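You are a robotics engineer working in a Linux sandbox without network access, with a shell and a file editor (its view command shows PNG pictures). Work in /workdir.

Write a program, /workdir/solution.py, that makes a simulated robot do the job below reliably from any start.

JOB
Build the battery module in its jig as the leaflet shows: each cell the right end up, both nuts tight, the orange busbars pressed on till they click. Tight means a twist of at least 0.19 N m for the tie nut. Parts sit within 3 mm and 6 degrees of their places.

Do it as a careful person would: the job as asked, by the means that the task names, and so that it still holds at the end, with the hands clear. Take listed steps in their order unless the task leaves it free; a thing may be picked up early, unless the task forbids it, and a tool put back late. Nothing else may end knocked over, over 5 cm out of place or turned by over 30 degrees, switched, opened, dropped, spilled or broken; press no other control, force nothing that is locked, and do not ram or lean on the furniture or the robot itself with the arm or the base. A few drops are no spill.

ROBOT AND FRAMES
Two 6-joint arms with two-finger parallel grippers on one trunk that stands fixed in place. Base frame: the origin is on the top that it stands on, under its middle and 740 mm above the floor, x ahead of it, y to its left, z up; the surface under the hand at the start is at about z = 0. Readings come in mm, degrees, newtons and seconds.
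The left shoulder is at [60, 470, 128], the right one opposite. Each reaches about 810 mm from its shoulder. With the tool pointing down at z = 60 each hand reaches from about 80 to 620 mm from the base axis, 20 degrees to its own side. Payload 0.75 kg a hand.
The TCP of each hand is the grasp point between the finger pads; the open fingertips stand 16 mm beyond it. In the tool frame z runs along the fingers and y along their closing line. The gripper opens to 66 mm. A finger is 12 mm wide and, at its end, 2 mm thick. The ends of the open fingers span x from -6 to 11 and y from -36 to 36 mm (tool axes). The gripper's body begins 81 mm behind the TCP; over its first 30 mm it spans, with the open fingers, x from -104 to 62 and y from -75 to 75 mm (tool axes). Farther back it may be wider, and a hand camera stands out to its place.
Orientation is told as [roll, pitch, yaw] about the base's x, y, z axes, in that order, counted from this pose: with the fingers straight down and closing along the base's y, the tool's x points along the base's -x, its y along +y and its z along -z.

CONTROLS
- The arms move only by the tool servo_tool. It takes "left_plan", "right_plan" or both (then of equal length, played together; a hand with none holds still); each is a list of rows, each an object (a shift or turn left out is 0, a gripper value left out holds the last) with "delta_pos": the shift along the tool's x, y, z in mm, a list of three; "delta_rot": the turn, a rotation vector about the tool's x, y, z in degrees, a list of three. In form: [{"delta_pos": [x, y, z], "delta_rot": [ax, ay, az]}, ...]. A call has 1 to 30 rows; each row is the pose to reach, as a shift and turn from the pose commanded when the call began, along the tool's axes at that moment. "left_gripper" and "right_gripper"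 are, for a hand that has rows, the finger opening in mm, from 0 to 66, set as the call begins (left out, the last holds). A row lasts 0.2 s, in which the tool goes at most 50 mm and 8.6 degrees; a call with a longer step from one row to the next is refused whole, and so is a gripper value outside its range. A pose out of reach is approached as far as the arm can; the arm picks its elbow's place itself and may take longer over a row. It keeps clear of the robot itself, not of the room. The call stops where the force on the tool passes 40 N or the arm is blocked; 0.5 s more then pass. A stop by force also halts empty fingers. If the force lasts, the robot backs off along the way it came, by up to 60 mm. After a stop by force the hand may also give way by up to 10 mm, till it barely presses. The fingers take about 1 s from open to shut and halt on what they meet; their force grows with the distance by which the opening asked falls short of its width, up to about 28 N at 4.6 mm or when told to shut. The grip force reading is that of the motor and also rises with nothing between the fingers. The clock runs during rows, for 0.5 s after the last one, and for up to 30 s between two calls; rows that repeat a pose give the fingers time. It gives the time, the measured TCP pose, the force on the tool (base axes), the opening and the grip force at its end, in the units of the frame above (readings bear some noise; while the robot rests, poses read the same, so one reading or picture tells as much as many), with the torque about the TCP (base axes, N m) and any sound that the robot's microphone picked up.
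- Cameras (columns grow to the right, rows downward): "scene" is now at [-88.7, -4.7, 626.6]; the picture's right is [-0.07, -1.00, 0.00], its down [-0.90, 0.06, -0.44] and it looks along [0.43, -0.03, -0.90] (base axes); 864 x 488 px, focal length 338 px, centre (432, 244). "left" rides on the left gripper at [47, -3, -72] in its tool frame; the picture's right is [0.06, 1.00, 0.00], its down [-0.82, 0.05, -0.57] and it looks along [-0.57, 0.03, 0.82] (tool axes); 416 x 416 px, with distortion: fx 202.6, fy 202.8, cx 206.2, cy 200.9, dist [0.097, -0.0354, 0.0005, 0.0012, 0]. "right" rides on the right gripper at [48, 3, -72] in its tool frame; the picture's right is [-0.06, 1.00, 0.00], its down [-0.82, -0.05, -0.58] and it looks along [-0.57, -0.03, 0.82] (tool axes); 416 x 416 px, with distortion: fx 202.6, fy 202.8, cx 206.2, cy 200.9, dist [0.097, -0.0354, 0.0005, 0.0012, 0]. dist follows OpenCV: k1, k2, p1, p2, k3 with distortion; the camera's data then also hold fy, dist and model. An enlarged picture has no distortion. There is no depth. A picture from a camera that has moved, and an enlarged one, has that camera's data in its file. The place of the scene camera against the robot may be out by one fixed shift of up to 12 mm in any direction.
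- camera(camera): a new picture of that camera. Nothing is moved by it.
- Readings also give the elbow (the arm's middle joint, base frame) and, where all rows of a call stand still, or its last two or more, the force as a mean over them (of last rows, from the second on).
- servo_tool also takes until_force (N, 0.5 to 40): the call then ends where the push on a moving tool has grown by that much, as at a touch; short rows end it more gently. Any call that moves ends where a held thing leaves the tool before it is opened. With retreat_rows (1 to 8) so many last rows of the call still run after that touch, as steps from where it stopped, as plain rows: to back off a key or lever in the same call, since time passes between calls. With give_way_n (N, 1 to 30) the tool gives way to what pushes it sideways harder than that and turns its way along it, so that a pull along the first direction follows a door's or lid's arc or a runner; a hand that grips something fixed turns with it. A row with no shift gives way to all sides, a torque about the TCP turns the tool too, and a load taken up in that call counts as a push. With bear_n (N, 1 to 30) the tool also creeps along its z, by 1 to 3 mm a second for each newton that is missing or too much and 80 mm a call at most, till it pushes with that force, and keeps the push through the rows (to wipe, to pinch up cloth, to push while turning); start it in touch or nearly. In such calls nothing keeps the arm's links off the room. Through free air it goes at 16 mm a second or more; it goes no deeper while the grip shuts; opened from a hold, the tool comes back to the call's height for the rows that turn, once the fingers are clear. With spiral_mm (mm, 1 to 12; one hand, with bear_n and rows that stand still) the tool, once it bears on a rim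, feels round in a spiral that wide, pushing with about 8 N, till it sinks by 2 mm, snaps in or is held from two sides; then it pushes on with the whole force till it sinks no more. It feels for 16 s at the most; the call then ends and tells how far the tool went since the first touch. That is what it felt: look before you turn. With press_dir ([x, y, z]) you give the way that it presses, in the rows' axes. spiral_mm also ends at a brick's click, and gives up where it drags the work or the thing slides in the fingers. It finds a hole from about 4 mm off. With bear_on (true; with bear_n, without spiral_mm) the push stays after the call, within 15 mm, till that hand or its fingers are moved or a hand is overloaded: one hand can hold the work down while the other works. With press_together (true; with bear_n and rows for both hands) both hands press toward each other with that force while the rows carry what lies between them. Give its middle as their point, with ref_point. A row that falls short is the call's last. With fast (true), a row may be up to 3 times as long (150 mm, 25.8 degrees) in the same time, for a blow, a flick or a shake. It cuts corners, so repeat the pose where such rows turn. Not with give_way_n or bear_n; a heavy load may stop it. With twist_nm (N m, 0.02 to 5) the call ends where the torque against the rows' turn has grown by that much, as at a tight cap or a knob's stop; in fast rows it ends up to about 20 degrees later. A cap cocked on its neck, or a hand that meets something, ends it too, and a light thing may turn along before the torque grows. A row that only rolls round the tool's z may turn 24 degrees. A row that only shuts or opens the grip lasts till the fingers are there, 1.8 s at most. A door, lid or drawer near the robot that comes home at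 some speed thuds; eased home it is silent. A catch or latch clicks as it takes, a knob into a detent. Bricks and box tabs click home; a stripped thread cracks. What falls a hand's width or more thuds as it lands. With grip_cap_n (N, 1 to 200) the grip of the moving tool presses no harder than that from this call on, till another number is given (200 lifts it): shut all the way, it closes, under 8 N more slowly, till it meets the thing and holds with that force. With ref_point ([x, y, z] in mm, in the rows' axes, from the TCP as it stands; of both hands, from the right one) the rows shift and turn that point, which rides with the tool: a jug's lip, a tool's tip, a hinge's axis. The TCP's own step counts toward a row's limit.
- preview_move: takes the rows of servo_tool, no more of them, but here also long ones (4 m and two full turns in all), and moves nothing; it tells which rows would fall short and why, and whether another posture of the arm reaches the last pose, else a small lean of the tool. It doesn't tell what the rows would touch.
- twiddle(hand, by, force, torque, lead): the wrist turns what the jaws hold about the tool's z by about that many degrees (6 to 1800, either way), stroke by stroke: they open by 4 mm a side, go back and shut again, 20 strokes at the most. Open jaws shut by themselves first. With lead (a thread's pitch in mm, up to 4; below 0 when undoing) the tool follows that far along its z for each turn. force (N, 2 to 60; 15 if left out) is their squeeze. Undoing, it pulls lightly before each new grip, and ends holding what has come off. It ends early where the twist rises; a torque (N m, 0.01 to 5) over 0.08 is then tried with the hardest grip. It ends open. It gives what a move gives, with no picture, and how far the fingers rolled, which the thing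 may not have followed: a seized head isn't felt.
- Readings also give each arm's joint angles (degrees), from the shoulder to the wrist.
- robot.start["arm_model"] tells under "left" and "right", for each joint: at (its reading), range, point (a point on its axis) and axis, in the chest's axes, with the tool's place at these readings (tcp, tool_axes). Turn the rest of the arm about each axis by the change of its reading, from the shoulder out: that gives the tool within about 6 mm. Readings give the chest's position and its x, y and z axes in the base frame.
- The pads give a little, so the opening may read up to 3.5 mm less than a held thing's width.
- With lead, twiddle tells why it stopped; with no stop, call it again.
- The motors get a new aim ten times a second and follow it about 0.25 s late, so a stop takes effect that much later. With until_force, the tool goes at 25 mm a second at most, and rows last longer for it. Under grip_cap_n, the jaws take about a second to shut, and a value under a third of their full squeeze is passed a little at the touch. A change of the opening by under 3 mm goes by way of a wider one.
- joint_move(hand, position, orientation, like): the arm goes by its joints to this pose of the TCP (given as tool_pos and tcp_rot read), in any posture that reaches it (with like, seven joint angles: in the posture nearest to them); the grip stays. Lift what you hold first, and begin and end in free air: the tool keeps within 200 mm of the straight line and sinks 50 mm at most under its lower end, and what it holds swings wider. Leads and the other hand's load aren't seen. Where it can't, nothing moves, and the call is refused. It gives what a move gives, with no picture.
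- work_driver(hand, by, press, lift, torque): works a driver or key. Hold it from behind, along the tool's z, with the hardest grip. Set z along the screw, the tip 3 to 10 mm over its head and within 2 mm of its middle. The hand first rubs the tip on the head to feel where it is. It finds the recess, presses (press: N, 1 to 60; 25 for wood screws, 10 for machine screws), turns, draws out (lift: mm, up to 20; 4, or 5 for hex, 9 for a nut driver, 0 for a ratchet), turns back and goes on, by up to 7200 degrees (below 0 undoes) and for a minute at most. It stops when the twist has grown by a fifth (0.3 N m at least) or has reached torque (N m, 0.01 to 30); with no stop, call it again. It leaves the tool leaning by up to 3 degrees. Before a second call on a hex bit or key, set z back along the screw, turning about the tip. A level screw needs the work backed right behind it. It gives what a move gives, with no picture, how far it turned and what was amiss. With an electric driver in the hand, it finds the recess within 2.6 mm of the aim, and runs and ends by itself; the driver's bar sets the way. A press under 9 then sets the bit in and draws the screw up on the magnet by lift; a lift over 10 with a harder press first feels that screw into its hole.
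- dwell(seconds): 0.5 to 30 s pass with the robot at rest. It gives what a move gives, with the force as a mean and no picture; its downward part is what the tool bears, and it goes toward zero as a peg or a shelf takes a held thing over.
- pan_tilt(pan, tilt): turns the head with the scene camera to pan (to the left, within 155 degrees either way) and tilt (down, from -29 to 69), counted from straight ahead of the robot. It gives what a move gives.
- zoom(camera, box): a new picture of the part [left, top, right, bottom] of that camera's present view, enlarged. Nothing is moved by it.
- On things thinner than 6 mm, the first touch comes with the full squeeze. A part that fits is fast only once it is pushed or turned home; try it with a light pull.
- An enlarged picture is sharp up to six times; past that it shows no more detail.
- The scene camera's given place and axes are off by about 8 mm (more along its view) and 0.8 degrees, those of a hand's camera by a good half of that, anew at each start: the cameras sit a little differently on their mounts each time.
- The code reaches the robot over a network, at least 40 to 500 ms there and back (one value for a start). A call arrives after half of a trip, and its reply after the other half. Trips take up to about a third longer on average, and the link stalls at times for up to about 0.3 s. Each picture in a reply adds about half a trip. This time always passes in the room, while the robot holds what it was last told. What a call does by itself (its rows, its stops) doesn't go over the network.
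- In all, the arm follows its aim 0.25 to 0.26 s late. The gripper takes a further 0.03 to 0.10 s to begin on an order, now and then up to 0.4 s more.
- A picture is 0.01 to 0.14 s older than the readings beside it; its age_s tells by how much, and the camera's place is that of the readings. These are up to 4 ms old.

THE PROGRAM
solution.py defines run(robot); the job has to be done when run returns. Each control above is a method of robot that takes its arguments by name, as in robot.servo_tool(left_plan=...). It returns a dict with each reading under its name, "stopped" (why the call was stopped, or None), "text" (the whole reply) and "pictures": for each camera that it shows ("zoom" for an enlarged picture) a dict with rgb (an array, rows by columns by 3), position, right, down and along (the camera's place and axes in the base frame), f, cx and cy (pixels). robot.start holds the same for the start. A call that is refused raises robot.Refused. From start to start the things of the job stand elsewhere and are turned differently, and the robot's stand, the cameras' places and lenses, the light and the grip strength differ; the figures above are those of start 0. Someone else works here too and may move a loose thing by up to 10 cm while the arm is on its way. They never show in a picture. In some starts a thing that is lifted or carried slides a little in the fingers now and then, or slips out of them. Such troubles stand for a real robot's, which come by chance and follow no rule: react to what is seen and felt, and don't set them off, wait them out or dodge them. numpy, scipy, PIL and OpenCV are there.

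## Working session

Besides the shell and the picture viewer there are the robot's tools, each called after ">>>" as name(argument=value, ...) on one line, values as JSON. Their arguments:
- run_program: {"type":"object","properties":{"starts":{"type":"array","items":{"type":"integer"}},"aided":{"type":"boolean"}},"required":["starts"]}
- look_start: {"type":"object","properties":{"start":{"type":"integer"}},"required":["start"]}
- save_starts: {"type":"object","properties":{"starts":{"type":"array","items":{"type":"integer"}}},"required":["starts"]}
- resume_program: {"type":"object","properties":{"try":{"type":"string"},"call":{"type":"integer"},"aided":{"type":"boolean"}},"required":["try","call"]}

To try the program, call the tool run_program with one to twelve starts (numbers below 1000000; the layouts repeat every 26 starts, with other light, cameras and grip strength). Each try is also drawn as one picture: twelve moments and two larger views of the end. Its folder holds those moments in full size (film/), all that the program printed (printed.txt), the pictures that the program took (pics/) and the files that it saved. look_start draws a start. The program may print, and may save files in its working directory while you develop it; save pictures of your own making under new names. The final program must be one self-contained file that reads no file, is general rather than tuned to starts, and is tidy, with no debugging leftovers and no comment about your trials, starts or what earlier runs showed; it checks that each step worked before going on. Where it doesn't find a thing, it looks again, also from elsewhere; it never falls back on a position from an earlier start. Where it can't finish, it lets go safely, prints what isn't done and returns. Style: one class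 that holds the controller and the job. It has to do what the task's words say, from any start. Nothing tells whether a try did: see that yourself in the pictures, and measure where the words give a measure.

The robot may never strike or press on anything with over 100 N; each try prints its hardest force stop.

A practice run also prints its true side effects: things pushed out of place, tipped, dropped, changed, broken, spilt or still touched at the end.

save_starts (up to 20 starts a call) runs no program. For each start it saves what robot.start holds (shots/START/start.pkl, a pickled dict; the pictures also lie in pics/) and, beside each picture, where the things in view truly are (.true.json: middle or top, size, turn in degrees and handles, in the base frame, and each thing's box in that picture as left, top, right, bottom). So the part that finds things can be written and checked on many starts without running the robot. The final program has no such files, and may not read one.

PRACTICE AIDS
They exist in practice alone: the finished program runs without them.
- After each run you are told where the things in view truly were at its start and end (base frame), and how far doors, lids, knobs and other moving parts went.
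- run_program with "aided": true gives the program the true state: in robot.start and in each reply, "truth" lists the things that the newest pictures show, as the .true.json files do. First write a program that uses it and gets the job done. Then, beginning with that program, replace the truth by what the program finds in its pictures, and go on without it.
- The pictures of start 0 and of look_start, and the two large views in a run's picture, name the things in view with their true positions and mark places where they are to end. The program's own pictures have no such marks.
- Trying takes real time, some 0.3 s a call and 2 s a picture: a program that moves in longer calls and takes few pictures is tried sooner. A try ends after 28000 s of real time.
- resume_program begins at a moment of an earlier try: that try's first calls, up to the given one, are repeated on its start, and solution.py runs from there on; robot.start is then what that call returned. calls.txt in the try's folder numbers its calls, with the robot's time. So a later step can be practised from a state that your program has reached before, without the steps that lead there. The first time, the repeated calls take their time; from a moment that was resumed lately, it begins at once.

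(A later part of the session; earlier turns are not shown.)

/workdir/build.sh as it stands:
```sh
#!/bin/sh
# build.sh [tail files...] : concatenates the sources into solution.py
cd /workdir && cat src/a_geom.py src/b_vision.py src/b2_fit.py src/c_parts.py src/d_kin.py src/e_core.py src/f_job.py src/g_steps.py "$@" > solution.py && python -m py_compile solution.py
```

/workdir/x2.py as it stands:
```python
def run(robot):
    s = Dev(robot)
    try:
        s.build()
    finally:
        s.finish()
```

```bash
cd /workdir; cat src/f_job.py; cat devtail.py
```

```text
    # ------------------------------------------------------------ finding the parts

    def aim_head(self, pan, tilt):
        self.call('pan_tilt', pan=pan, tilt=tilt)
        told = camera_pose(self.robot.camera(camera='scene')['pictures']['scene'])
        self.put(self.head, None, told, [10, 10, 10, 0.7, 0.7, 0.7])

    def add_part(self, kind, T):
        """A part that may rest on the table about there."""
        part = self.spare.pop() if self.spare else self.add_body(kind)
        part.kind, part.shape, part.floor = kind, MODELS[kind], KINDS[kind].floor
        self.put(part, None, T, KINDS[kind].resting)
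        self.parts.append(part)
        return part

    def forget(self, part):
        self.parts.remove(part)
        self.placed = None if part is self.placed else self.placed
        self.spare.append(part)

    def loose(self, kind):
        return [part for part in self.parts if part.kind == kind and part.parent is None]

    def missing(self):
        """How many more of each kind have to be found."""
        wanted = Counter(['jig', 'leaflet'] + [place.kind for place in self.todo[bool(self.placed):]])
        return {kind: wanted[kind] - len(self.loose(kind)) for kind in KINDS if wanted[kind] > len(self.loose(kind))}

    def is_taken(self, T):
        """Whether a known thing already is where another would stand."""
        spots = [T[:3, 3] + height * Z for height in (4, 12)]
        return any(depth_in(other.shape, apply(inv(self.where(other)), spots)).max() > -6 for other in self.parts)

    def find(self, kind, views):
        """Adds the best places for the missing parts of a kind in views of the table."""
        spec, count, spots, graded = KINDS[kind], self.missing().get(kind, 0), [], []
        for view, area in views if count else []:
            found = search_table(view, self.where(view.camera), MODELS[kind], spec.level, area, spec.yaws, spec.grid)
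            spots += [(score - sum(norm(T[:3, 3] - spot) < 8 for spot in self.doubted), T, view)
                      for score, T in found if score > 0.3]
        for score, T, view in sorted(spots, key=lambda spot: -spot[0]):
            if len(graded) < 2 * count + 6 and not self.is_taken(T):
                part = self.add_part(kind, T)
                fit = self.fit(view, part, within=1.5 + spec.grid)
                graded += [(score + fit.share, T, view)] if fit and fit.good else []
                self.forget(part)
        for grade, T, view in sorted(graded, key=lambda spot: -spot[0]):
            if kind in self.missing() and not self.is_taken(T):
                part = self.add_part(kind, T)
                self.note_find(kind, grade, T, [g[0] for g in graded])  #dev
                if not self.match(view, part, within=1.5 + spec.grid):
                    self.forget(part)

    def area_view(self, x, y):
        """An enlarged scene picture of an area of the table, with that area."""
        return self.picture(self.head, box(np.add(x, (-90, 90)), np.add(y, (-60, 60)), (0,))), (x, y)

    def survey(self):
        """Checks where the loose parts are and finds the missing ones, with the hands' cameras if need be."""
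        self.park()
        views = [self.area_view(x, y) for x in ((-80, 150), (150, 380), (380, 620))
                 for y in ((-660, -220), (-220, 220), (220, 660))]
        for part in [part for kind in KINDS if kind != 'jig' for part in self.loose(kind)]:
            fits = [self.fit(view, part) for view, _ in views]
            if any(fits) and not any(fit.good for fit in fits if fit):
                self.forget(part)
        for kind in self.missing():
            if kind == 'minus' and self.loose('plus'):  # their tray shows them best in a picture of its own
                spots = np.array([self.where(cell)[:2, 3] for cell in self.loose('plus')])
                x, y = np.c_[spots.min(0) - 60, spots.max(0) + 60]
                views.insert(0, (self.picture(self.head, box(x, y, (20, 74))), (x, y)))
            self.find(kind, views)
        for arm in self.arms:
            for x, y in ((380, 330), (330, 90), (150, 200)):
                if set(self.missing()) - {'leaflet'}:
                    self.look_from_above(arm, x, y * arm.side)
        self.park()

    def look_from_above(self, arm, x, y):
        """Looks for the missing parts with a hand's camera."""
        self.park(but=arm)
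        self.travel(arm, hand_pose((x, y, 230), heading((x, y) - arm.chain.points[0, :2]), 0), 66)
        view = self.picture(arm.camera)
        for part in list(self.parts):
            self.match(view, part)
        for kind in self.missing():
            self.find(kind, [(view, ((x - 220, x + 220), (y - 220, y + 220)))])

    def bare_spots(self):
        """Points in front of the robot around which the scene camera shows nothing but table."""
        self.park()
        view, (x, y) = self.area_view((40, 460), (-330, 330))
        grid = np.stack(np.meshgrid(np.arange(*x, 2.0), np.arange(*y, 2.0), [0.0], indexing='ij'), -1)[:, :, 0]
        u = project(view, apply(inv(self.where(self.head)), grid)).astype(np.float32)
        flat = cv2.remap(view.tints[..., 1:], u[..., 0], u[..., 1], cv2.INTER_LINEAR)
        unlike = abs(flat - np.median(flat, axis=(0, 1))) * (0.4, 1, 1, 1) > 0.15
        edge = abs(flat - cv2.blur(flat, (5, 5))) > 0.06
        room = 2 * cv2.distanceTransform(np.pad(~(unlike | edge).any(2), 1).astype(np.uint8), cv2.DIST_L2, 5)
        return grid[::12, ::12][room[1:-1:12, 1:-1:12] > 34]

    def calibrate(self, arm):
        """Learns where the hand's camera sits from the fingers, and the joints' errors from views of the jig."""
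        for opening in (24, 66):
            self.grip(arm, opening)
            tips = apply(self.where(arm.tool), box((-9, 9), (-opening, opening), (-20, 16)))
            self.match(self.picture(arm.camera, tips), arm.fingers)
        jig = self.built['jig']
        for turn, tilt, height in ((0, 15, 190), (40, 5, 160), (-35, 20, 160)):
            centre = self.where(jig)[:3, 3]
            back = (arm.chain.points[0] - centre) * (1, 1, 0)
            at = centre + back / norm(back) * max(60.0, norm(back) - 470) + height * Z
            self.travel(arm, hand_pose(at, heading(back) + turn, tilt))
            self.inspect(arm.camera, jig, self.around(jig, 150))
        self.park()


# ================= development wrapper (not part of the final program)
import pickle, os, time
np.set_printoptions(precision=2, suppress=True, linewidth=170)
class Tally:
    def __init__(s, robot): s.r = robot; s.n = 0; s.start = robot.start; s.Refused = robot.Refused; s.texts = open('replies.txt', 'w')
    def __getattr__(s, name):
        f = getattr(s.r, name)
        def g(**k):
            s.n += 1; r = f(**k)
            if name not in ('zoom', 'camera'):
                extra = [l for l in r['text'].split('\n') if not l.startswith(('left_', 'right_', 'chest', 'head pan', 't:', 'left joints allow', 'right joints allow'))]
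                if extra or r['stopped']: s.texts.write(f"{s.n} {name} {r['stopped']} {extra}\n"); s.texts.flush()
            return r
        return g
class Dev(Assembler):
    def __init__(s, robot):
        s.moves = []; s.views = []; s.log = open('log.txt', 'w'); s.cur = None; s.t0 = time.time(); os.makedirs('v', exist_ok=True)
        super().__init__(Tally(robot))
    def say(s, *a): print(f'[{s.robot.n}]', *a, file=s.log, flush=True)
    def note(s, *a): s.say('**', *a)
    def note_find(s, kind, grade, T, gs): s.say('found', kind, round(grade, 2), T[:3, 3], round(heading(T[:3, 0])))
    def picture(s, camera, points=None):
        s.flush(); view = super().picture(camera, points)
        s.cur = dict(n=s.robot.n, im=None, view=view, marks=[], cam=camera.kind, matches=[], q={a.name: a.q.copy() for a in s.arms},
                     load={a.name: a.load.kind if a.load else None for a in s.arms}, opening={a.name: a.opening for a in s.arms}, camT=s.where(camera))
        return view
    def flush(s):
        c, s.cur = s.cur, None
        if c is None: return
        v = c.pop('view'); sc = 1.5 if c['cam'] != 'scene' else 1
        raw = np.clip(v.rgb[:, :, ::-1], 0, 255).astype(np.uint8)
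        im = cv2.resize(raw, None, fx=sc, fy=sc, interpolation=cv2.INTER_CUBIC)
        for uv, col in c.pop('marks'):
            for u in uv:
                if np.all(np.abs(u) < 5000): cv2.circle(im, tuple(int(round(a)) for a in ((u + 0.5) * sc - 0.5) * 16), 12, col, -1, cv2.LINE_AA, 4)
        cv2.imwrite(f"v/{c['n']:04d}.jpg", im, [1, 85])
        c.update(f=v.f, centre=v.centre, told=v.told, im=cv2.imencode('.jpg', raw, [1, 96])[1]); s.views.append(c)
    def note_match(s, view, body, samples, expected, fit, found):
        T = nudge(expected, fit.step); R = s.where(view.camera)[:3, :3]
        s.say(f'   {view.camera.kind[0]} sees {body.kind}{body.slot.start // 6} {"ok" if found else "NO"} n={len(samples[0])} share={fit.share:.2f} surp={fit.surprise:.1f} step={turned(R) @ fit.step}')
        if s.cur and s.cur['view'] is view:
            s.cur['marks'].append((project(view, apply(T, samples[0])), (0, 255, 255) if found else (255, 0, 255)))
            s.cur['matches'].append(dict(kind=body.kind, id=body.slot.start // 6, found=found, T=T, expected=expected, info=fit.information, pull=fit.pull, share=fit.share, samples=samples, parent=body.parent.kind if body.parent else None))
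    def note_move(s, arm, start, goal, way, free):
        s.moves.append(dict(n=s.robot.n, arm=arm.name, start=start.copy(), goal=goal.copy(), q=arm.q.copy(), aim=arm.aim.copy(), way=way, free=free, load=arm.load.kind if arm.load else None,
                            force=np.r_[s.reply[arm.name + '_force'], s.reply[arm.name + '_moment']], lag=arm.lag.copy()))
        e = gap(forward(arm.chain, arm.q)[0], forward(arm.chain, goal)[0])
        s.say(f'{arm.name[0]} move {"" if free else "(contact) "}to {s.where(arm.tool)[:3, 3].round(1)} err={e} F={s.reply[arm.name + "_force"]} g={arm.opening} {s.reply["stopped"] or ""}')
    def state(s): return {k: v for k, v in vars(s).items() if k not in ('robot', 'log', 'moves', 'views', 'cur', 't0', 'reply')}
    def checkpoint(s, name):
        s.say('CHECKPOINT', name, f't={s.reply["t"]} real={time.time() - s.t0:.0f}')
        lenses = [(c, c.lens) for c in [s.head] + [a.camera for a in s.arms]]
        for c, l in lenses: c.lens = Record(size=l.size, f=l.f, centre=l.centre)
        pickle.dump((s.robot.n, s.state(), {k: v for k, v in s.reply.items() if k != 'pictures'}), open(f'cp_{name}.pkl', 'wb'))
    def finish(s):
        s.flush(); pickle.dump(dict(moves=s.moves, views=s.views, chains={a.name: a.chain for a in s.arms}), open('dev.pkl', 'wb'))
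        print(f'calls {s.robot.n} t={s.reply["t"]} real={time.time() - s.t0:.0f} cpu={time.process_time():.0f}')
def resumed(robot, path):
    s = Dev.__new__(Dev); n, state, s.reply = pickle.load(open(path, 'rb')); vars(s).update(state)
    s.moves = []; s.views = []; s.log = open('log.txt', 'w'); s.cur = None; s.t0 = time.time(); os.makedirs('v', exist_ok=True)
    s.robot = Tally(robot); s.robot.n = n
    for a in s.arms: a.fingers.shape = finger_model(a.opening)
    for b in s.bodies:
        if b.kind in MODELS: b.shape = MODELS[b.kind]
    return s
```

```bash
cd /workdir; cat src/g_steps.py
```

```text
    # ------------------------------------------------------------ taking a part

    def strain(self, arm, T):
        """How awkward a pose of the tool is: out of reach, near a joint's end, or near other things."""
        chain, inner = self.as_read(arm, T)
        q = posture(chain, inner)
        miss = norm(gap(inner, forward(chain, q)[0]))
        room = np.minimum(q - chain.low, chain.high - q)
        cost = 200 * miss + np.maximum(8 - room, 0).sum() + 0.5 * max(0.0, 52 - q[2]) + 0.02 * abs(q[5])
        hand = apply(T, HAND)
        for thing in self.parts + [self.stand]:
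            if thing is not arm.load:
                cost += max(0.0, 20 + depth_in(thing.shape, apply(inv(self.where(thing)), hand)).max()) ** 2 / 10
        return cost

    def grips_for(self, place):
        """Strain, arm and grip for each way of lowering a part into a place, the handiest first."""
        spec, seat, options = KINDS[place.kind], self.seat(place), []
        for arm in self.arms:
            for side in (0, 180):
                for tilt in spec.tilts:
                    grip = grip_pose(place.kind, side, tilt)
                    cost = max(self.strain(arm, raised(seat, height) @ grip) for height in (0, spec.mouth + 15))
                    options.append((cost + 0.5 * abs(tilt - spec.tilts[0]), arm, grip))
        return sorted(options, key=lambda option: option[0])

    def choose(self, part, grips):
        """The one of these grips that is best also for picking the part up, and from which side."""
        above, best = raised(self.where(part), 30), Record(cost=np.inf)
        for cost, arm, grip in grips:
            for spin in KINDS[part.kind].spins if cost < best.cost - 3 else ():
                total = cost + self.strain(arm, above @ pose(yaw=spin) @ grip)
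                if total < best.cost:
                    best = Record(cost=total, arm=arm, grip=grip, spin=spin)
        self.note('choice', part.kind, best.arm.name, round(best.cost, 1), round(grips[0][0], 1), best.spin, gap(best.grip, pose(axes=DOWN)))  #dev
        return best

    def fetch(self, place):
        """Takes a part for a place, by way of the table if the arm that suits the place cannot reach it."""
        if not self.loose(place.kind):
            raise RuntimeError('none was found')
        part = min(self.loose(place.kind), key=lambda other: norm(gap(self.where(other), self.seat(place))[:3]))
        grips = self.grips_for(place)
        choice = self.choose(part, grips)
        if choice.cost > grips[0][0] + AWKWARD and is_small(part):
            far = [(0.0, arm, grip_pose(part.kind, 0, 20)) for arm in self.arms]
            self.put_aside(self.take(part, self.choose(part, far)), taker=grips[0][1])
            choice = self.choose(part, grips)
        return self.take(part, choice)

    def spot(self, arm, part):
        """Makes sure that a loose part still is where it was, or very near."""
        for doubt in ([0.5, 0.5, 0, 0, 0, 0.5], [5.0, 5.0, 2.0, 0, 0, 5.0]):
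            self.loosen(part, np.multiply(doubt, [1, 1, 1, 1, 1, len(KINDS[part.kind].yaws) > 1]))
            if self.inspect(arm.camera, part, self.around(part, 35)):
                return
        self.doubted.append(self.where(part)[:3, 3])
        self.forget(part)
        raise RuntimeError('it is not where it was seen')

    def take(self, part, choice):
        """Grips a part and lifts it; gives the arm that holds it."""
        arm, spec = choice.arm, KINDS[part.kind]
        part.T = part.T @ pose(yaw=choice.spin)
        low = spec.top - spec.pad + 14

        def goal(height):
            return raised(self.where(part) @ choice.grip, height)
        self.park(but=arm)
        self.travel(arm, goal(low + 45), spec.opening)
        self.spot(arm, part)
        self.move(arm, goal(low))
        self.spot(arm, part)
        self.settle(arm, goal(low), box((0,), (-30, 30), (16,)), 1.0)
        self.move(arm, goal(0), 6.0, free=False)
        self.settle(arm, goal(0), [16 * Z], 1.0)
        self.grip(arm, 0)
        self.note('gripped', arm.opening, self.reply[arm.name + '_grasp_force'], gap(self.where(arm.tool), goal(0)))  #dev
        if part.T[2, 3] < JIG_TOP - 2:
            part.home = part.T
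        arm.load, part.floor = part, -99.0
        self.hand_over(part, arm.tool)
        self.loosen(part, [0.7, 1.2, 0.7, 1.2, 1.2, 1.2], PAD)
        self.lift(arm, 45)
        self.check_load(arm)
        return arm

    def holds(self, arm):
        width = KINDS[arm.load.kind].width
        return width - 5 < arm.opening < width + 2

    def check_load(self, arm, place=None):
        """Measures anew how the load sits in the fingers, where it may have slid, and where its place is."""
        part = arm.load
        if not self.holds(arm):
            raise RuntimeError('it is not in the hand')
        points = self.around(part)
        if place:
            points = np.vstack([points, apply(self.seat(place), box((-40, 40), (-40, 40), (20,)))])
        for doubt in ([0.3, 0.1, 0.3, 0.15, 0.7, 0.15], [4.0, 0.3, 4.0, 0.7, 8.0, 0.7]):
            self.loosen(part, doubt, PAD)
            seen = self.inspect(arm.camera, part, points)
            if part.kind == 'plate' and place:  # the hand's camera sees it only end-on
                seen = self.inspect(self.head, part, np.vstack([points, self.around(self.built['jig'])]))
            if seen:
                self.note('in hand', gap(part.T, pose(axes=DOWN)), arm.opening)  #dev
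                return
        raise RuntimeError('it sits badly in the hand')

    # ------------------------------------------------------------ setting it down

    def seat(self, place):
        return self.where(self.built[place.on]) @ place.seat

    def misfit(self, part, place):
        """How far the ends of a part's underside are from their places: sideways and upward."""
        keys = KINDS[part.kind].keys
        misses = apply(inv(self.seat(place)) @ self.where(part), keys) - keys
        return np.linalg.norm(misses[:, :2], axis=1).max(), misses[:, 2].max()

    def over(self, arm, seat, height):
        """The tool's pose that holds its load so high over a seat."""
        return raised(seat, height) @ inv(arm.load.T)

    def line_up(self, arm, place, height, tolerance):
        self.check_load(arm, place)
        goal = self.over(arm, self.seat(place), height)
        if self.strain(arm, goal) > 150:
            raise RuntimeError('it has turned too far in the hand')
        self.settle(arm, goal, apply(arm.load.T, KINDS[place.kind].keys), tolerance)

    def feed_in(self, arm, place):
        """Lowers the load into its place; where it catches, lifts it and aims anew."""
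        spec = KINDS[place.kind]
        self.travel(arm, self.over(arm, self.seat(place), spec.approach))
        self.line_up(arm, place, spec.approach, 2.5)
        for _ in range(TRIES):
            self.move(arm, self.over(arm, self.seat(place), spec.mouth + 4), 10.0, free=False)
            self.line_up(arm, place, spec.mouth + 4, spec.play)
            if self.press_on(arm, place) if place.kind == 'busbar' else self.slide_in(arm, place):
                return
            self.lift(arm, max(0.0, spec.mouth + 4 - self.misfit(arm.load, place)[1]) + 2)
        raise RuntimeError('it catches on its way in')

    def slide_in(self, arm, place):
        """Whether the load goes all the way down."""
        spec = KINDS[place.kind]
        for height in spec.stages:
            self.move(arm, self.over(arm, self.seat(place), height), 4.0, free=False)
            if len(spec.keys) > 1 or not self.holds(arm):  # a long part that catches at one end turns in the fingers
                self.check_load(arm, place)
            self.note('lowered', height, gap(inv(self.seat(place)) @ self.where(arm.load), np.eye(4)))  #dev
            if self.misfit(arm.load, place)[1] > max(height, spec.rest) + 3.5:
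                return False
        return True

    def press_on(self, arm, place):
        """Whether the load clicks on; after the click it gets one more push."""
        for height in KINDS[place.kind].stages:
            self.move(arm, self.over(arm, self.seat(place), height), 4.0, free=False)
            self.note('pressed', height, gap(inv(self.seat(place)) @ self.where(arm.load), np.eye(4)))  #dev
            if self.clicked:
                self.move(arm, self.over(arm, self.seat(place), height - 7), 4.0, free=False)
                self.lift(arm, 0.0)
                return True
        return False

    def release(self, arm, parent):
        part = arm.load
        self.grip(arm, min(66.0, KINDS[part.kind].width + (4 if part.kind == 'plate' else 6)))
        self.hand_over(part, parent)
        self.loosen(part, [1.0, 1.0, 1.5, 1.0, 1.0, 1.0])
        self.loosen(arm.tool, 0.5 * WOBBLE)
        arm.load = None

    def put_aside(self, arm, taker=None):
        """Stands the load on the table: a big part where it lay, a small one where the taker can reach it."""
        part = arm.load

        def toward(other, spot):
            return heading(other.chain.points[0] - spot)

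        def cost(seat):
            taking = taker and self.strain(taker, hand_pose(seat[:3, 3] + 30 * Z, toward(taker, seat[:3, 3])))
            return self.strain(arm, self.over(arm, seat, 0)) + (taking or 0.0)
        seats = [pose(spot, yaw=toward(arm, spot) - heading(part.T[0, :3])) for spot in self.bare_spots()
                 ] if is_small(part) else []
        seat = min(seats or [part.home, part.home @ pose(yaw=180)], key=cost)
        self.note('aside', seat[:3, 3], cost(seat), len(seats))  #dev
        self.travel(arm, self.over(arm, seat, 25))
        self.match(self.picture(arm.camera, self.around(part)), part)
        self.settle(arm, self.over(arm, seat, 25), [part.T[:3, 3]], 2.0)
        self.move(arm, self.over(arm, seat, -4), 5.0, free=False)
        self.release(arm, None)
        self.put(part, None, pose(part.T[:3, 3] * (1, 1, 0) + seat[2, 3] * Z, seat[:3, :3]), [3, 3, 0.2, 0.2, 0.2, 2])
        self.lift(arm, 45)

    # ------------------------------------------------------------ the nuts

    def screw_down(self, nut, place):
        """Turns a nut that sits on its stud, stroke by stroke, until it is tight."""
        spec, arm = KINDS['nut'], self.grips_for(place)[0][1]
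        self.put(nut, nut.parent, raised(place.seat, self.misfit(nut, place)[1]), [0.2, 0.2, 1.0, 0.2, 0.2, 0.0])
        behind = heading(arm.chain.points[0] - self.seat(place)[:3, 3])
        grip = grip_pose('nut', behind + STROKE / 2 - heading(self.seat(place)[:3, 0]), 0)
        self.park(but=arm)
        self.travel(arm, raised(self.where(nut) @ grip, 22), spec.opening)
        if not self.inspect(arm.camera, nut, self.around(nut, 50)):
            self.forget(nut)
            raise RuntimeError('it is not on its stud')
        self.settle(arm, raised(self.where(nut) @ grip, 22), [16 * Z], 1.5)
        self.move(arm, self.where(nut) @ grip, 6.0, free=False)
        for _ in range(int(2 * spec.rest / PITCH * 360 / STROKE)):
            self.settle(arm, self.where(nut) @ grip, [10 * Z], 1.0)
            start, height = arm.aim[5], self.misfit(nut, place)[1]
            self.grip(arm, 0)
            if abs(arm.opening - spec.width) > 5:
                raise RuntimeError('the fingers miss it')
            if height > spec.rest - 1.2:  # a light push until the thread has taken
                self.lift(arm, -2.0)
            tight = not self.roll(arm, STROKE, twist_nm=0.2) and self.tighten(arm)
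            self.grip(arm, spec.opening)
            self.roll(arm, arm.sense * (start - arm.aim[5]))
            nut.T = raised(nut.T, -np.clip(height, 0.0, PITCH * STROKE / 360))
            self.loosen(nut, [0, 0, 0.4, 0, 0, 0])
            self.inspect(arm.camera, nut, self.around(nut, 50))
            self.note('nut', gap(nut.T, place.seat))  #dev
            if tight:
                self.lift(arm, 45)
                if self.misfit(nut, place)[1] > 2.5:
                    raise RuntimeError('it binds before it is down')
                return
        raise RuntimeError('it does not get tight')

    def tighten(self, arm):
        """Turns on in small steps; True once the twist is high enough, or levels off well above what is needed."""
        twists = []
        while len(twists) < 10 and max(twists, default=0.0) < TIGHT:
            self.roll(arm, 2.0)
            twists.append(-forward(arm.chain, arm.q)[0][:3, 2] @ self.reply[arm.name + '_moment'])
        self.note('twists', np.array(twists))  #dev
        return max(twists) > 0.8 * TIGHT

    # ------------------------------------------------------------ the job

    def confirm(self, arm, part, place):
        """Looks whether a part that was let go sits in its place."""
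        for doubt in (0.0, 4.0):
            self.loosen(part, doubt * np.ones(6))
            seen = not arm.parked and self.inspect(arm.camera, part, self.around(part, 40))
            if not (seen and is_small(part)):
                self.park()
                seen = self.inspect(self.head, part, self.around(self.built['jig'], 40)) or seen
            if seen:
                sideways, upward = self.misfit(part, place)
                self.note('verified', place.kind, gap(part.T, place.seat), round(sideways, 1), round(upward, 1))  #dev
                if sideways < 4.5 and upward < KINDS[part.kind].rest + 3.0:
                    return
                self.hand_over(part, None)
                raise RuntimeError('it does not sit in its place')
        self.forget(part)
        raise RuntimeError('it is not seen in its place')

    def install(self, place):
        """One try at a step of the leaflet; a nut that already sits on its stud stays there."""
        if not self.placed:
            arm = self.fetch(place)
            part, self.clicked = arm.load, False
            self.feed_in(arm, place)
            self.release(arm, self.built[place.on])
            if place.kind == 'plate':  # it drops the last bit, since the fingers do not fit between the cells
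                part.T = raised(part.T, -self.misfit(part, place)[1])
            self.lift(arm, 45)
            self.confirm(arm, part, place)
            self.placed = part
        if place.kind == 'nut':
            self.screw_down(self.placed, place)
        self.built[place.kind], self.placed = self.placed, None

    def empty_hands(self):
        for arm in self.arms:
            if arm.load and self.holds(arm):
                self.put_aside(arm)
            elif not arm.parked:
                if arm.load:
                    self.forget(arm.load)
                    arm.load = None
                self.grip(arm, min(66.0, arm.opening + 10))
                self.lift(arm, 30)
        self.park()

    def set_up(self):
        self.aim_head(0, 62)
        self.survey()
        if not self.loose('jig'):
            raise RuntimeError('the jig was not found')
        self.built['jig'] = self.loose('jig')[0]
        for arm in self.arms:
            self.calibrate(arm)

    def persist(self, name, step):
        """Tries a step until it works, each time anew with empty hands and a fresh look at the table."""
        for attempt in range(TRIES):
            try:
                if attempt:
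                    self.empty_hands()
                    self.survey()
                step()
                return True
            except (RuntimeError, self.robot.Refused) as mishap:
                print(f'Trouble with {name}: {mishap}.')
                self.note('MISHAP', name, mishap)  #dev
        return False

    def build(self):
        if self.built or self.persist('the jig', self.set_up):
            while self.todo and self.persist(self.todo[0].name, lambda: self.install(self.todo[0])):
                self.todo.pop(0)
                self.checkpoint(str(len(LEAFLET) - len(self.todo)))  #dev
        self.persist('clearing the hands', self.empty_hands)
        print('Not done: ' + ', '.join(place.name for place in self.todo) if self.todo else 'The module is built.')


def run(robot):
    Assembler(robot).build()
```

```bash
cd /workdir; tail -20 runs/028_start1/replies.txt; ./build.sh devtail.py x2.py
```

```text
636 servo_tool stopped in row 10 (left hand): the torque grew by the amount asked; the commanded pose is now the measured one ['stopped in row 10 (left hand): the torque grew by the amount asked; the commanded pose is now the measured one']
654 servo_tool stopped in row 3 (left hand): the torque grew by the amount asked; the commanded pose is now the measured one ['stopped in row 3 (left hand): the torque grew by the amount asked; the commanded pose is now the measured one']
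686 servo_tool None ['heard: snap']
714 servo_tool None ['heard: snap']
736 servo_tool None ['heard: snap']
```

>>> run_program(starts=[3,4,5,6])

```text
start 3: the program ran to its end; ended at 1177 s after 722 calls; force stops 0; side effects: none; picture: runs/029_start3/film.png
truly, at the start (base frame, mm): lower cell holder middle [171.0, -234.0, 47.0], turned 95.0 degrees; cooling plate middle [308.0, 568.0, 21.0], turned 146.0 degrees; upper cell holder middle [311.0, -359.0, 7.0], turned -89.0 degrees; module cell middle [342.0, 345.0, 39.0], turned -61.0 degrees; module cell middle [280.0, 361.0, 39.0], turned -14.0 degrees; module cell middle [323.0, 284.0, 39.0], turned 33.0 degrees; module cell middle [360.0, 406.0, 39.0], turned 80.0 degrees; module cell middle [425.0, 291.0, 39.0], turned 127.0 degrees; module cell middle [344.0, 246.0, 39.0], turned 174.0 degrees; module cell middle [384.0, 268.0, 39.0], turned -139.0 degrees; module cell middle [301.0, 323.0, 39.0], turned -92.0 degrees; module cell middle [363.0, 307.0, 39.0], turned -45.0 degrees; module cell middle [382.0, 368.0, 39.0], turned 2.0 degrees; module cell middle [320.0, 384.0, 39.0], turned 49.0 degrees; module cell middle [403.0, 329.0, 39.0], turned 96.0 degrees; insulated busbar middle [399.0, 112.0, 17.0], turned -83.0 degrees
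truly, at the end (base frame, mm): lower cell holder middle [273.0, 60.0, 57.0], turned -90.0 degrees; cooling plate middle [272.0, 59.0, 53.0], turned -90.0 degrees; upper cell holder middle [273.0, 60.0, 82.0], turned -90.0 degrees; module cell middle [290.0, 73.0, 49.0], turned 169.0 degrees; module cell middle [255.0, 125.0, 49.0], turned 77.0 degrees; module cell middle [254.0, -5.0, 49.0], turned -16.0 degrees; module cell middle [291.0, 99.0, 49.0], turned -50.0 degrees; module cell middle [254.0, 73.0, 49.0], turned 57.0 degrees; module cell middle [254.0, 21.0, 49.0], turned 124.0 degrees; module cell middle [290.0, -5.0, 49.0], turned 172.0 degrees; module cell middle [254.0, 47.0, 49.0], turned -22.0 degrees; module cell middle [290.0, 21.0, 49.0], turned -95.0 degrees; module cell middle [291.0, 125.0, 49.0], turned -68.0 degrees; module cell middle [254.0, 99.0, 49.0], turned 139.0 degrees; module cell middle [290.0, 47.0, 49.0], turned 28.0 degrees; insulated busbar middle [399.0, 112.0, 17.0], turned -83.0 degrees
Trouble with a tie nut: it does not sit in its place.
Trouble with a tie nut: it is not seen in its place.
Trouble with a tie nut: none was found.
Trouble with a tie nut: none was found.
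Trouble with a tie nut: none was found.
Trouble with a tie nut: none was found.
Not done: a tie nut, a busbar, a busbar, a busbar
calls 722 t=1177.2 real=1119 cpu=59

start 4: the program ran to its end; ended at 1263 s after 804 calls; force stops 0; side effects: none; picture: runs/029_start4/film.png
truly, at the start (base frame, mm): lower cell holder middle [129.0, -291.0, 47.0], turned -174.0 degrees; cooling plate middle [492.0, 367.0, 21.0], turned -162.0 degrees; upper cell holder middle [314.0, -363.0, 7.0], turned -92.0 degrees; module cell middle [179.0, 228.0, 39.0], turned -119.0 degrees; module cell middle [160.0, 289.0, 39.0], turned -72.0 degrees; module cell middle [118.0, 212.0, 39.0], turned -25.0 degrees; module cell middle [241.0, 244.0, 39.0], turned 22.0 degrees; module cell middle [177.0, 129.0, 39.0], turned 69.0 degrees; module cell middle [96.0, 174.0, 39.0], turned 116.0 degrees; module cell middle [137.0, 151.0, 39.0], turned 163.0 degrees; module cell middle [139.0, 250.0, 39.0], turned -150.0 degrees; module cell middle [158.0, 190.0, 39.0], turned -103.0 degrees; module cell middle [219.0, 206.0, 39.0], turned -56.0 degrees; module cell middle [201.0, 267.0, 39.0], turned -9.0 degrees; module cell middle [198.0, 167.0, 39.0], turned 38.0 degrees; insulated busbar middle [374.0, 144.0, 17.0], turned -77.0 degrees
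truly, at the end (base frame, mm): lower cell holder middle [272.0, -40.0, 57.0], turned 90.0 degrees; cooling plate middle [271.0, -39.0, 53.0], turned 90.0 degrees; upper cell holder middle [272.0, -40.0, 82.0], turned -90.0 degrees; module cell middle [254.0, -53.0, 49.0], turned 167.0 degrees; module cell middle [254.0, -79.0, 49.0], turned 38.0 degrees; module cell middle [254.0, 25.0, 49.0], turned 25.0 degrees; module cell middle [254.0, -27.0, 49.0], turned 146.0 degrees; module cell middle [254.0, -1.0, 49.0], turned 161.0 degrees; module cell middle [254.0, -106.0, 49.0], turned -54.0 degrees; insulated busbar middle [272.0, -92.0, 97.0], turned -90.0 degrees; insulated busbar middle [272.0, -40.0, 97.0], turned -90.0 degrees; insulated busbar middle [272.0, 12.0, 97.0], turned -90.0 degrees; tie nut middle [272.0, -146.0, 97.0], turned -97.0 degrees; tie nut middle [272.0, 66.0, 97.0], turned -78.0 degrees; graded cell tray middle [169.0, 209.0, 12.0], turned -119.0 degrees; busbar tray middle [393.0, 66.0, 4.0], turned -77.0 degrees
The module is built.
calls 804 t=1263.4 real=1403 cpu=61

start 5: the program ran to its end; ended at 1402 s after 824 calls; force stops 0; side effects: none; picture: runs/029_start5/film.png
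truly, at the start (base frame, mm): lower cell holder middle [131.0, -293.0, 47.0], turned 142.0 degrees; cooling plate middle [524.0, 339.0, 21.0], turned 129.0 degrees; upper cell holder middle [326.0, -263.0, 7.0], turned -80.0 degrees; module cell middle [270.0, 346.0, 39.0], turned -92.0 degrees; module cell middle [225.0, 391.0, 39.0], turned -45.0 degrees; module cell middle [222.0, 303.0, 39.0], turned 2.0 degrees; module cell middle [317.0, 388.0, 39.0], turned 49.0 degrees; module cell middle [313.0, 256.0, 39.0], turned 96.0 degrees; module cell middle [221.0, 259.0, 39.0], turned 143.0 degrees; module cell middle [267.0, 258.0, 39.0], turned -170.0 degrees; module cell middle [224.0, 347.0, 39.0], turned -123.0 degrees; module cell middle [268.0, 302.0, 39.0], turned -76.0 degrees; module cell middle [316.0, 344.0, 39.0], turned -29.0 degrees; module cell middle [271.0, 390.0, 39.0], turned 18.0 degrees; module cell middle [314.0, 300.0, 39.0], turned 65.0 degrees; insulated busbar middle [389.0, 131.0, 17.0], turned -84.0 degrees
truly, at the end (base frame, mm): lower cell holder middle [272.0, 60.0, 57.0], turned -90.0 degrees; cooling plate middle [272.0, 59.0, 53.0], turned 90.0 degrees; upper cell holder middle [273.0, 60.0, 82.0], turned -90.0 degrees; module cell middle [254.0, 125.0, 49.0], turned 58.0 degrees; module cell middle [290.0, 125.0, 49.0], turned 39.0 degrees; module cell middle [254.0, 47.0, 49.0], turned 115.0 degrees; module cell middle [290.0, 99.0, 49.0], turned 144.0 degrees; module cell middle [290.0, 20.0, 49.0], turned 45.0 degrees; module cell middle [254.0, 21.0, 49.0], turned -47.0 degrees; module cell middle [254.0, -6.0, 49.0], turned 59.0 degrees; module cell middle [290.0, 47.0, 49.0], turned -34.0 degrees; module cell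 middle [254.0, 72.0, 49.0], turned 73.0 degrees; module cell middle [290.0, 73.0, 49.0], turned 21.0 degrees; module cell middle [255.0, 99.0, 49.0], turned 107.0 degrees; module cell middle [290.0, -6.0, 49.0], turned 75.0 degrees; insulated busbar middle [273.0, 112.0, 97.0], turned -90.0 degrees
The module is built.
calls 824 t=1401.5 real=1581 cpu=62

start 6: the program ran to its end; ended at 257 s after 163 calls; force stops 0; side effects: none; picture: runs/029_start6/film.png
truly, at the start (base frame, mm): lower cell holder middle [89.0, -309.0, 47.0], turned 150.0 degrees; cooling plate middle [146.0, 197.0, 21.0], turned 67.0 degrees; upper cell holder middle [352.0, -341.0, 7.0], turned -97.0 degrees; module cell middle [331.0, 261.0, 39.0], turned -75.0 degrees; module cell middle [275.0, 292.0, 39.0], turned -28.0 degrees; module cell middle [297.0, 207.0, 39.0], turned 19.0 degrees; module cell middle [364.0, 315.0, 39.0], turned 66.0 degrees; module cell middle [397.0, 188.0, 39.0], turned 113.0 degrees; module cell middle [308.0, 164.0, 39.0], turned 160.0 degrees; module cell middle [353.0, 176.0, 39.0], turned -153.0 degrees; module cell middle [286.0, 250.0, 39.0], turned -106.0 degrees; module cell middle [342.0, 219.0, 39.0], turned -59.0 degrees; module cell middle [375.0, 273.0, 39.0], turned -12.0 degrees; module cell middle [319.0, 304.0, 39.0], turned 35.0 degrees; module cell middle [386.0, 230.0, 39.0], turned 82.0 degrees; insulated busbar middle [410.0, 40.0, 17.0], turned -96.0 degrees
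truly, at the end (base frame, mm): lower cell holder middle [89.0, -309.0, 47.0], turned 150.0 degrees; cooling plate middle [146.0, 197.0, 21.0], turned 67.0 degrees; upper cell holder middle [352.0, -341.0, 7.0], turned -97.0 degrees; module cell middle [331.0, 261.0, 39.0], turned -75.0 degrees; module cell middle [275.0, 292.0, 39.0], turned -28.0 degrees; module cell middle [297.0, 207.0, 39.0], turned 19.0 degrees; module cell middle [364.0, 315.0, 39.0], turned 66.0 degrees; module cell middle [397.0, 188.0, 39.0], turned 113.0 degrees; module cell middle [308.0, 164.0, 39.0], turned 160.0 degrees; module cell middle [353.0, 176.0, 39.0], turned -153.0 degrees; module cell middle [286.0, 250.0, 39.0], turned -106.0 degrees; module cell middle [342.0, 219.0, 39.0], turned -59.0 degrees; module cell middle [375.0, 273.0, 39.0], turned -12.0 degrees; module cell middle [319.0, 304.0, 39.0], turned 35.0 degrees; module cell middle [386.0, 230.0, 39.0], turned 82.0 degrees; insulated busbar middle [410.0, 40.0, 17.0], turned -96.0 degrees
Trouble with the lower holder: the right arm did not get where it was sent.
Trouble with the lower holder: the right arm did not get where it was sent.
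Trouble with the lower holder: the right arm did not get where it was sent.
Trouble with the lower holder: the right arm did not get where it was sent.
Trouble with the lower holder: the right arm did not get where it was sent.
Trouble with the lower holder: the right arm did not get where it was sent.
Not done: the lower holder, a minus-up cell, a minus-up cell, a minus-up cell, a minus-up cell, a minus-up cell, a minus-up cell, a plus-up cell, a plus-up cell, a plus-up cell, a plus-up cell, a plus-up cell, a plus-up cell, the cooling plate, the upper holder, a tie nut, a tie nut, a busbar, a busbar, a busbar
calls 163 t=256.5 real=188 cpu=26
```

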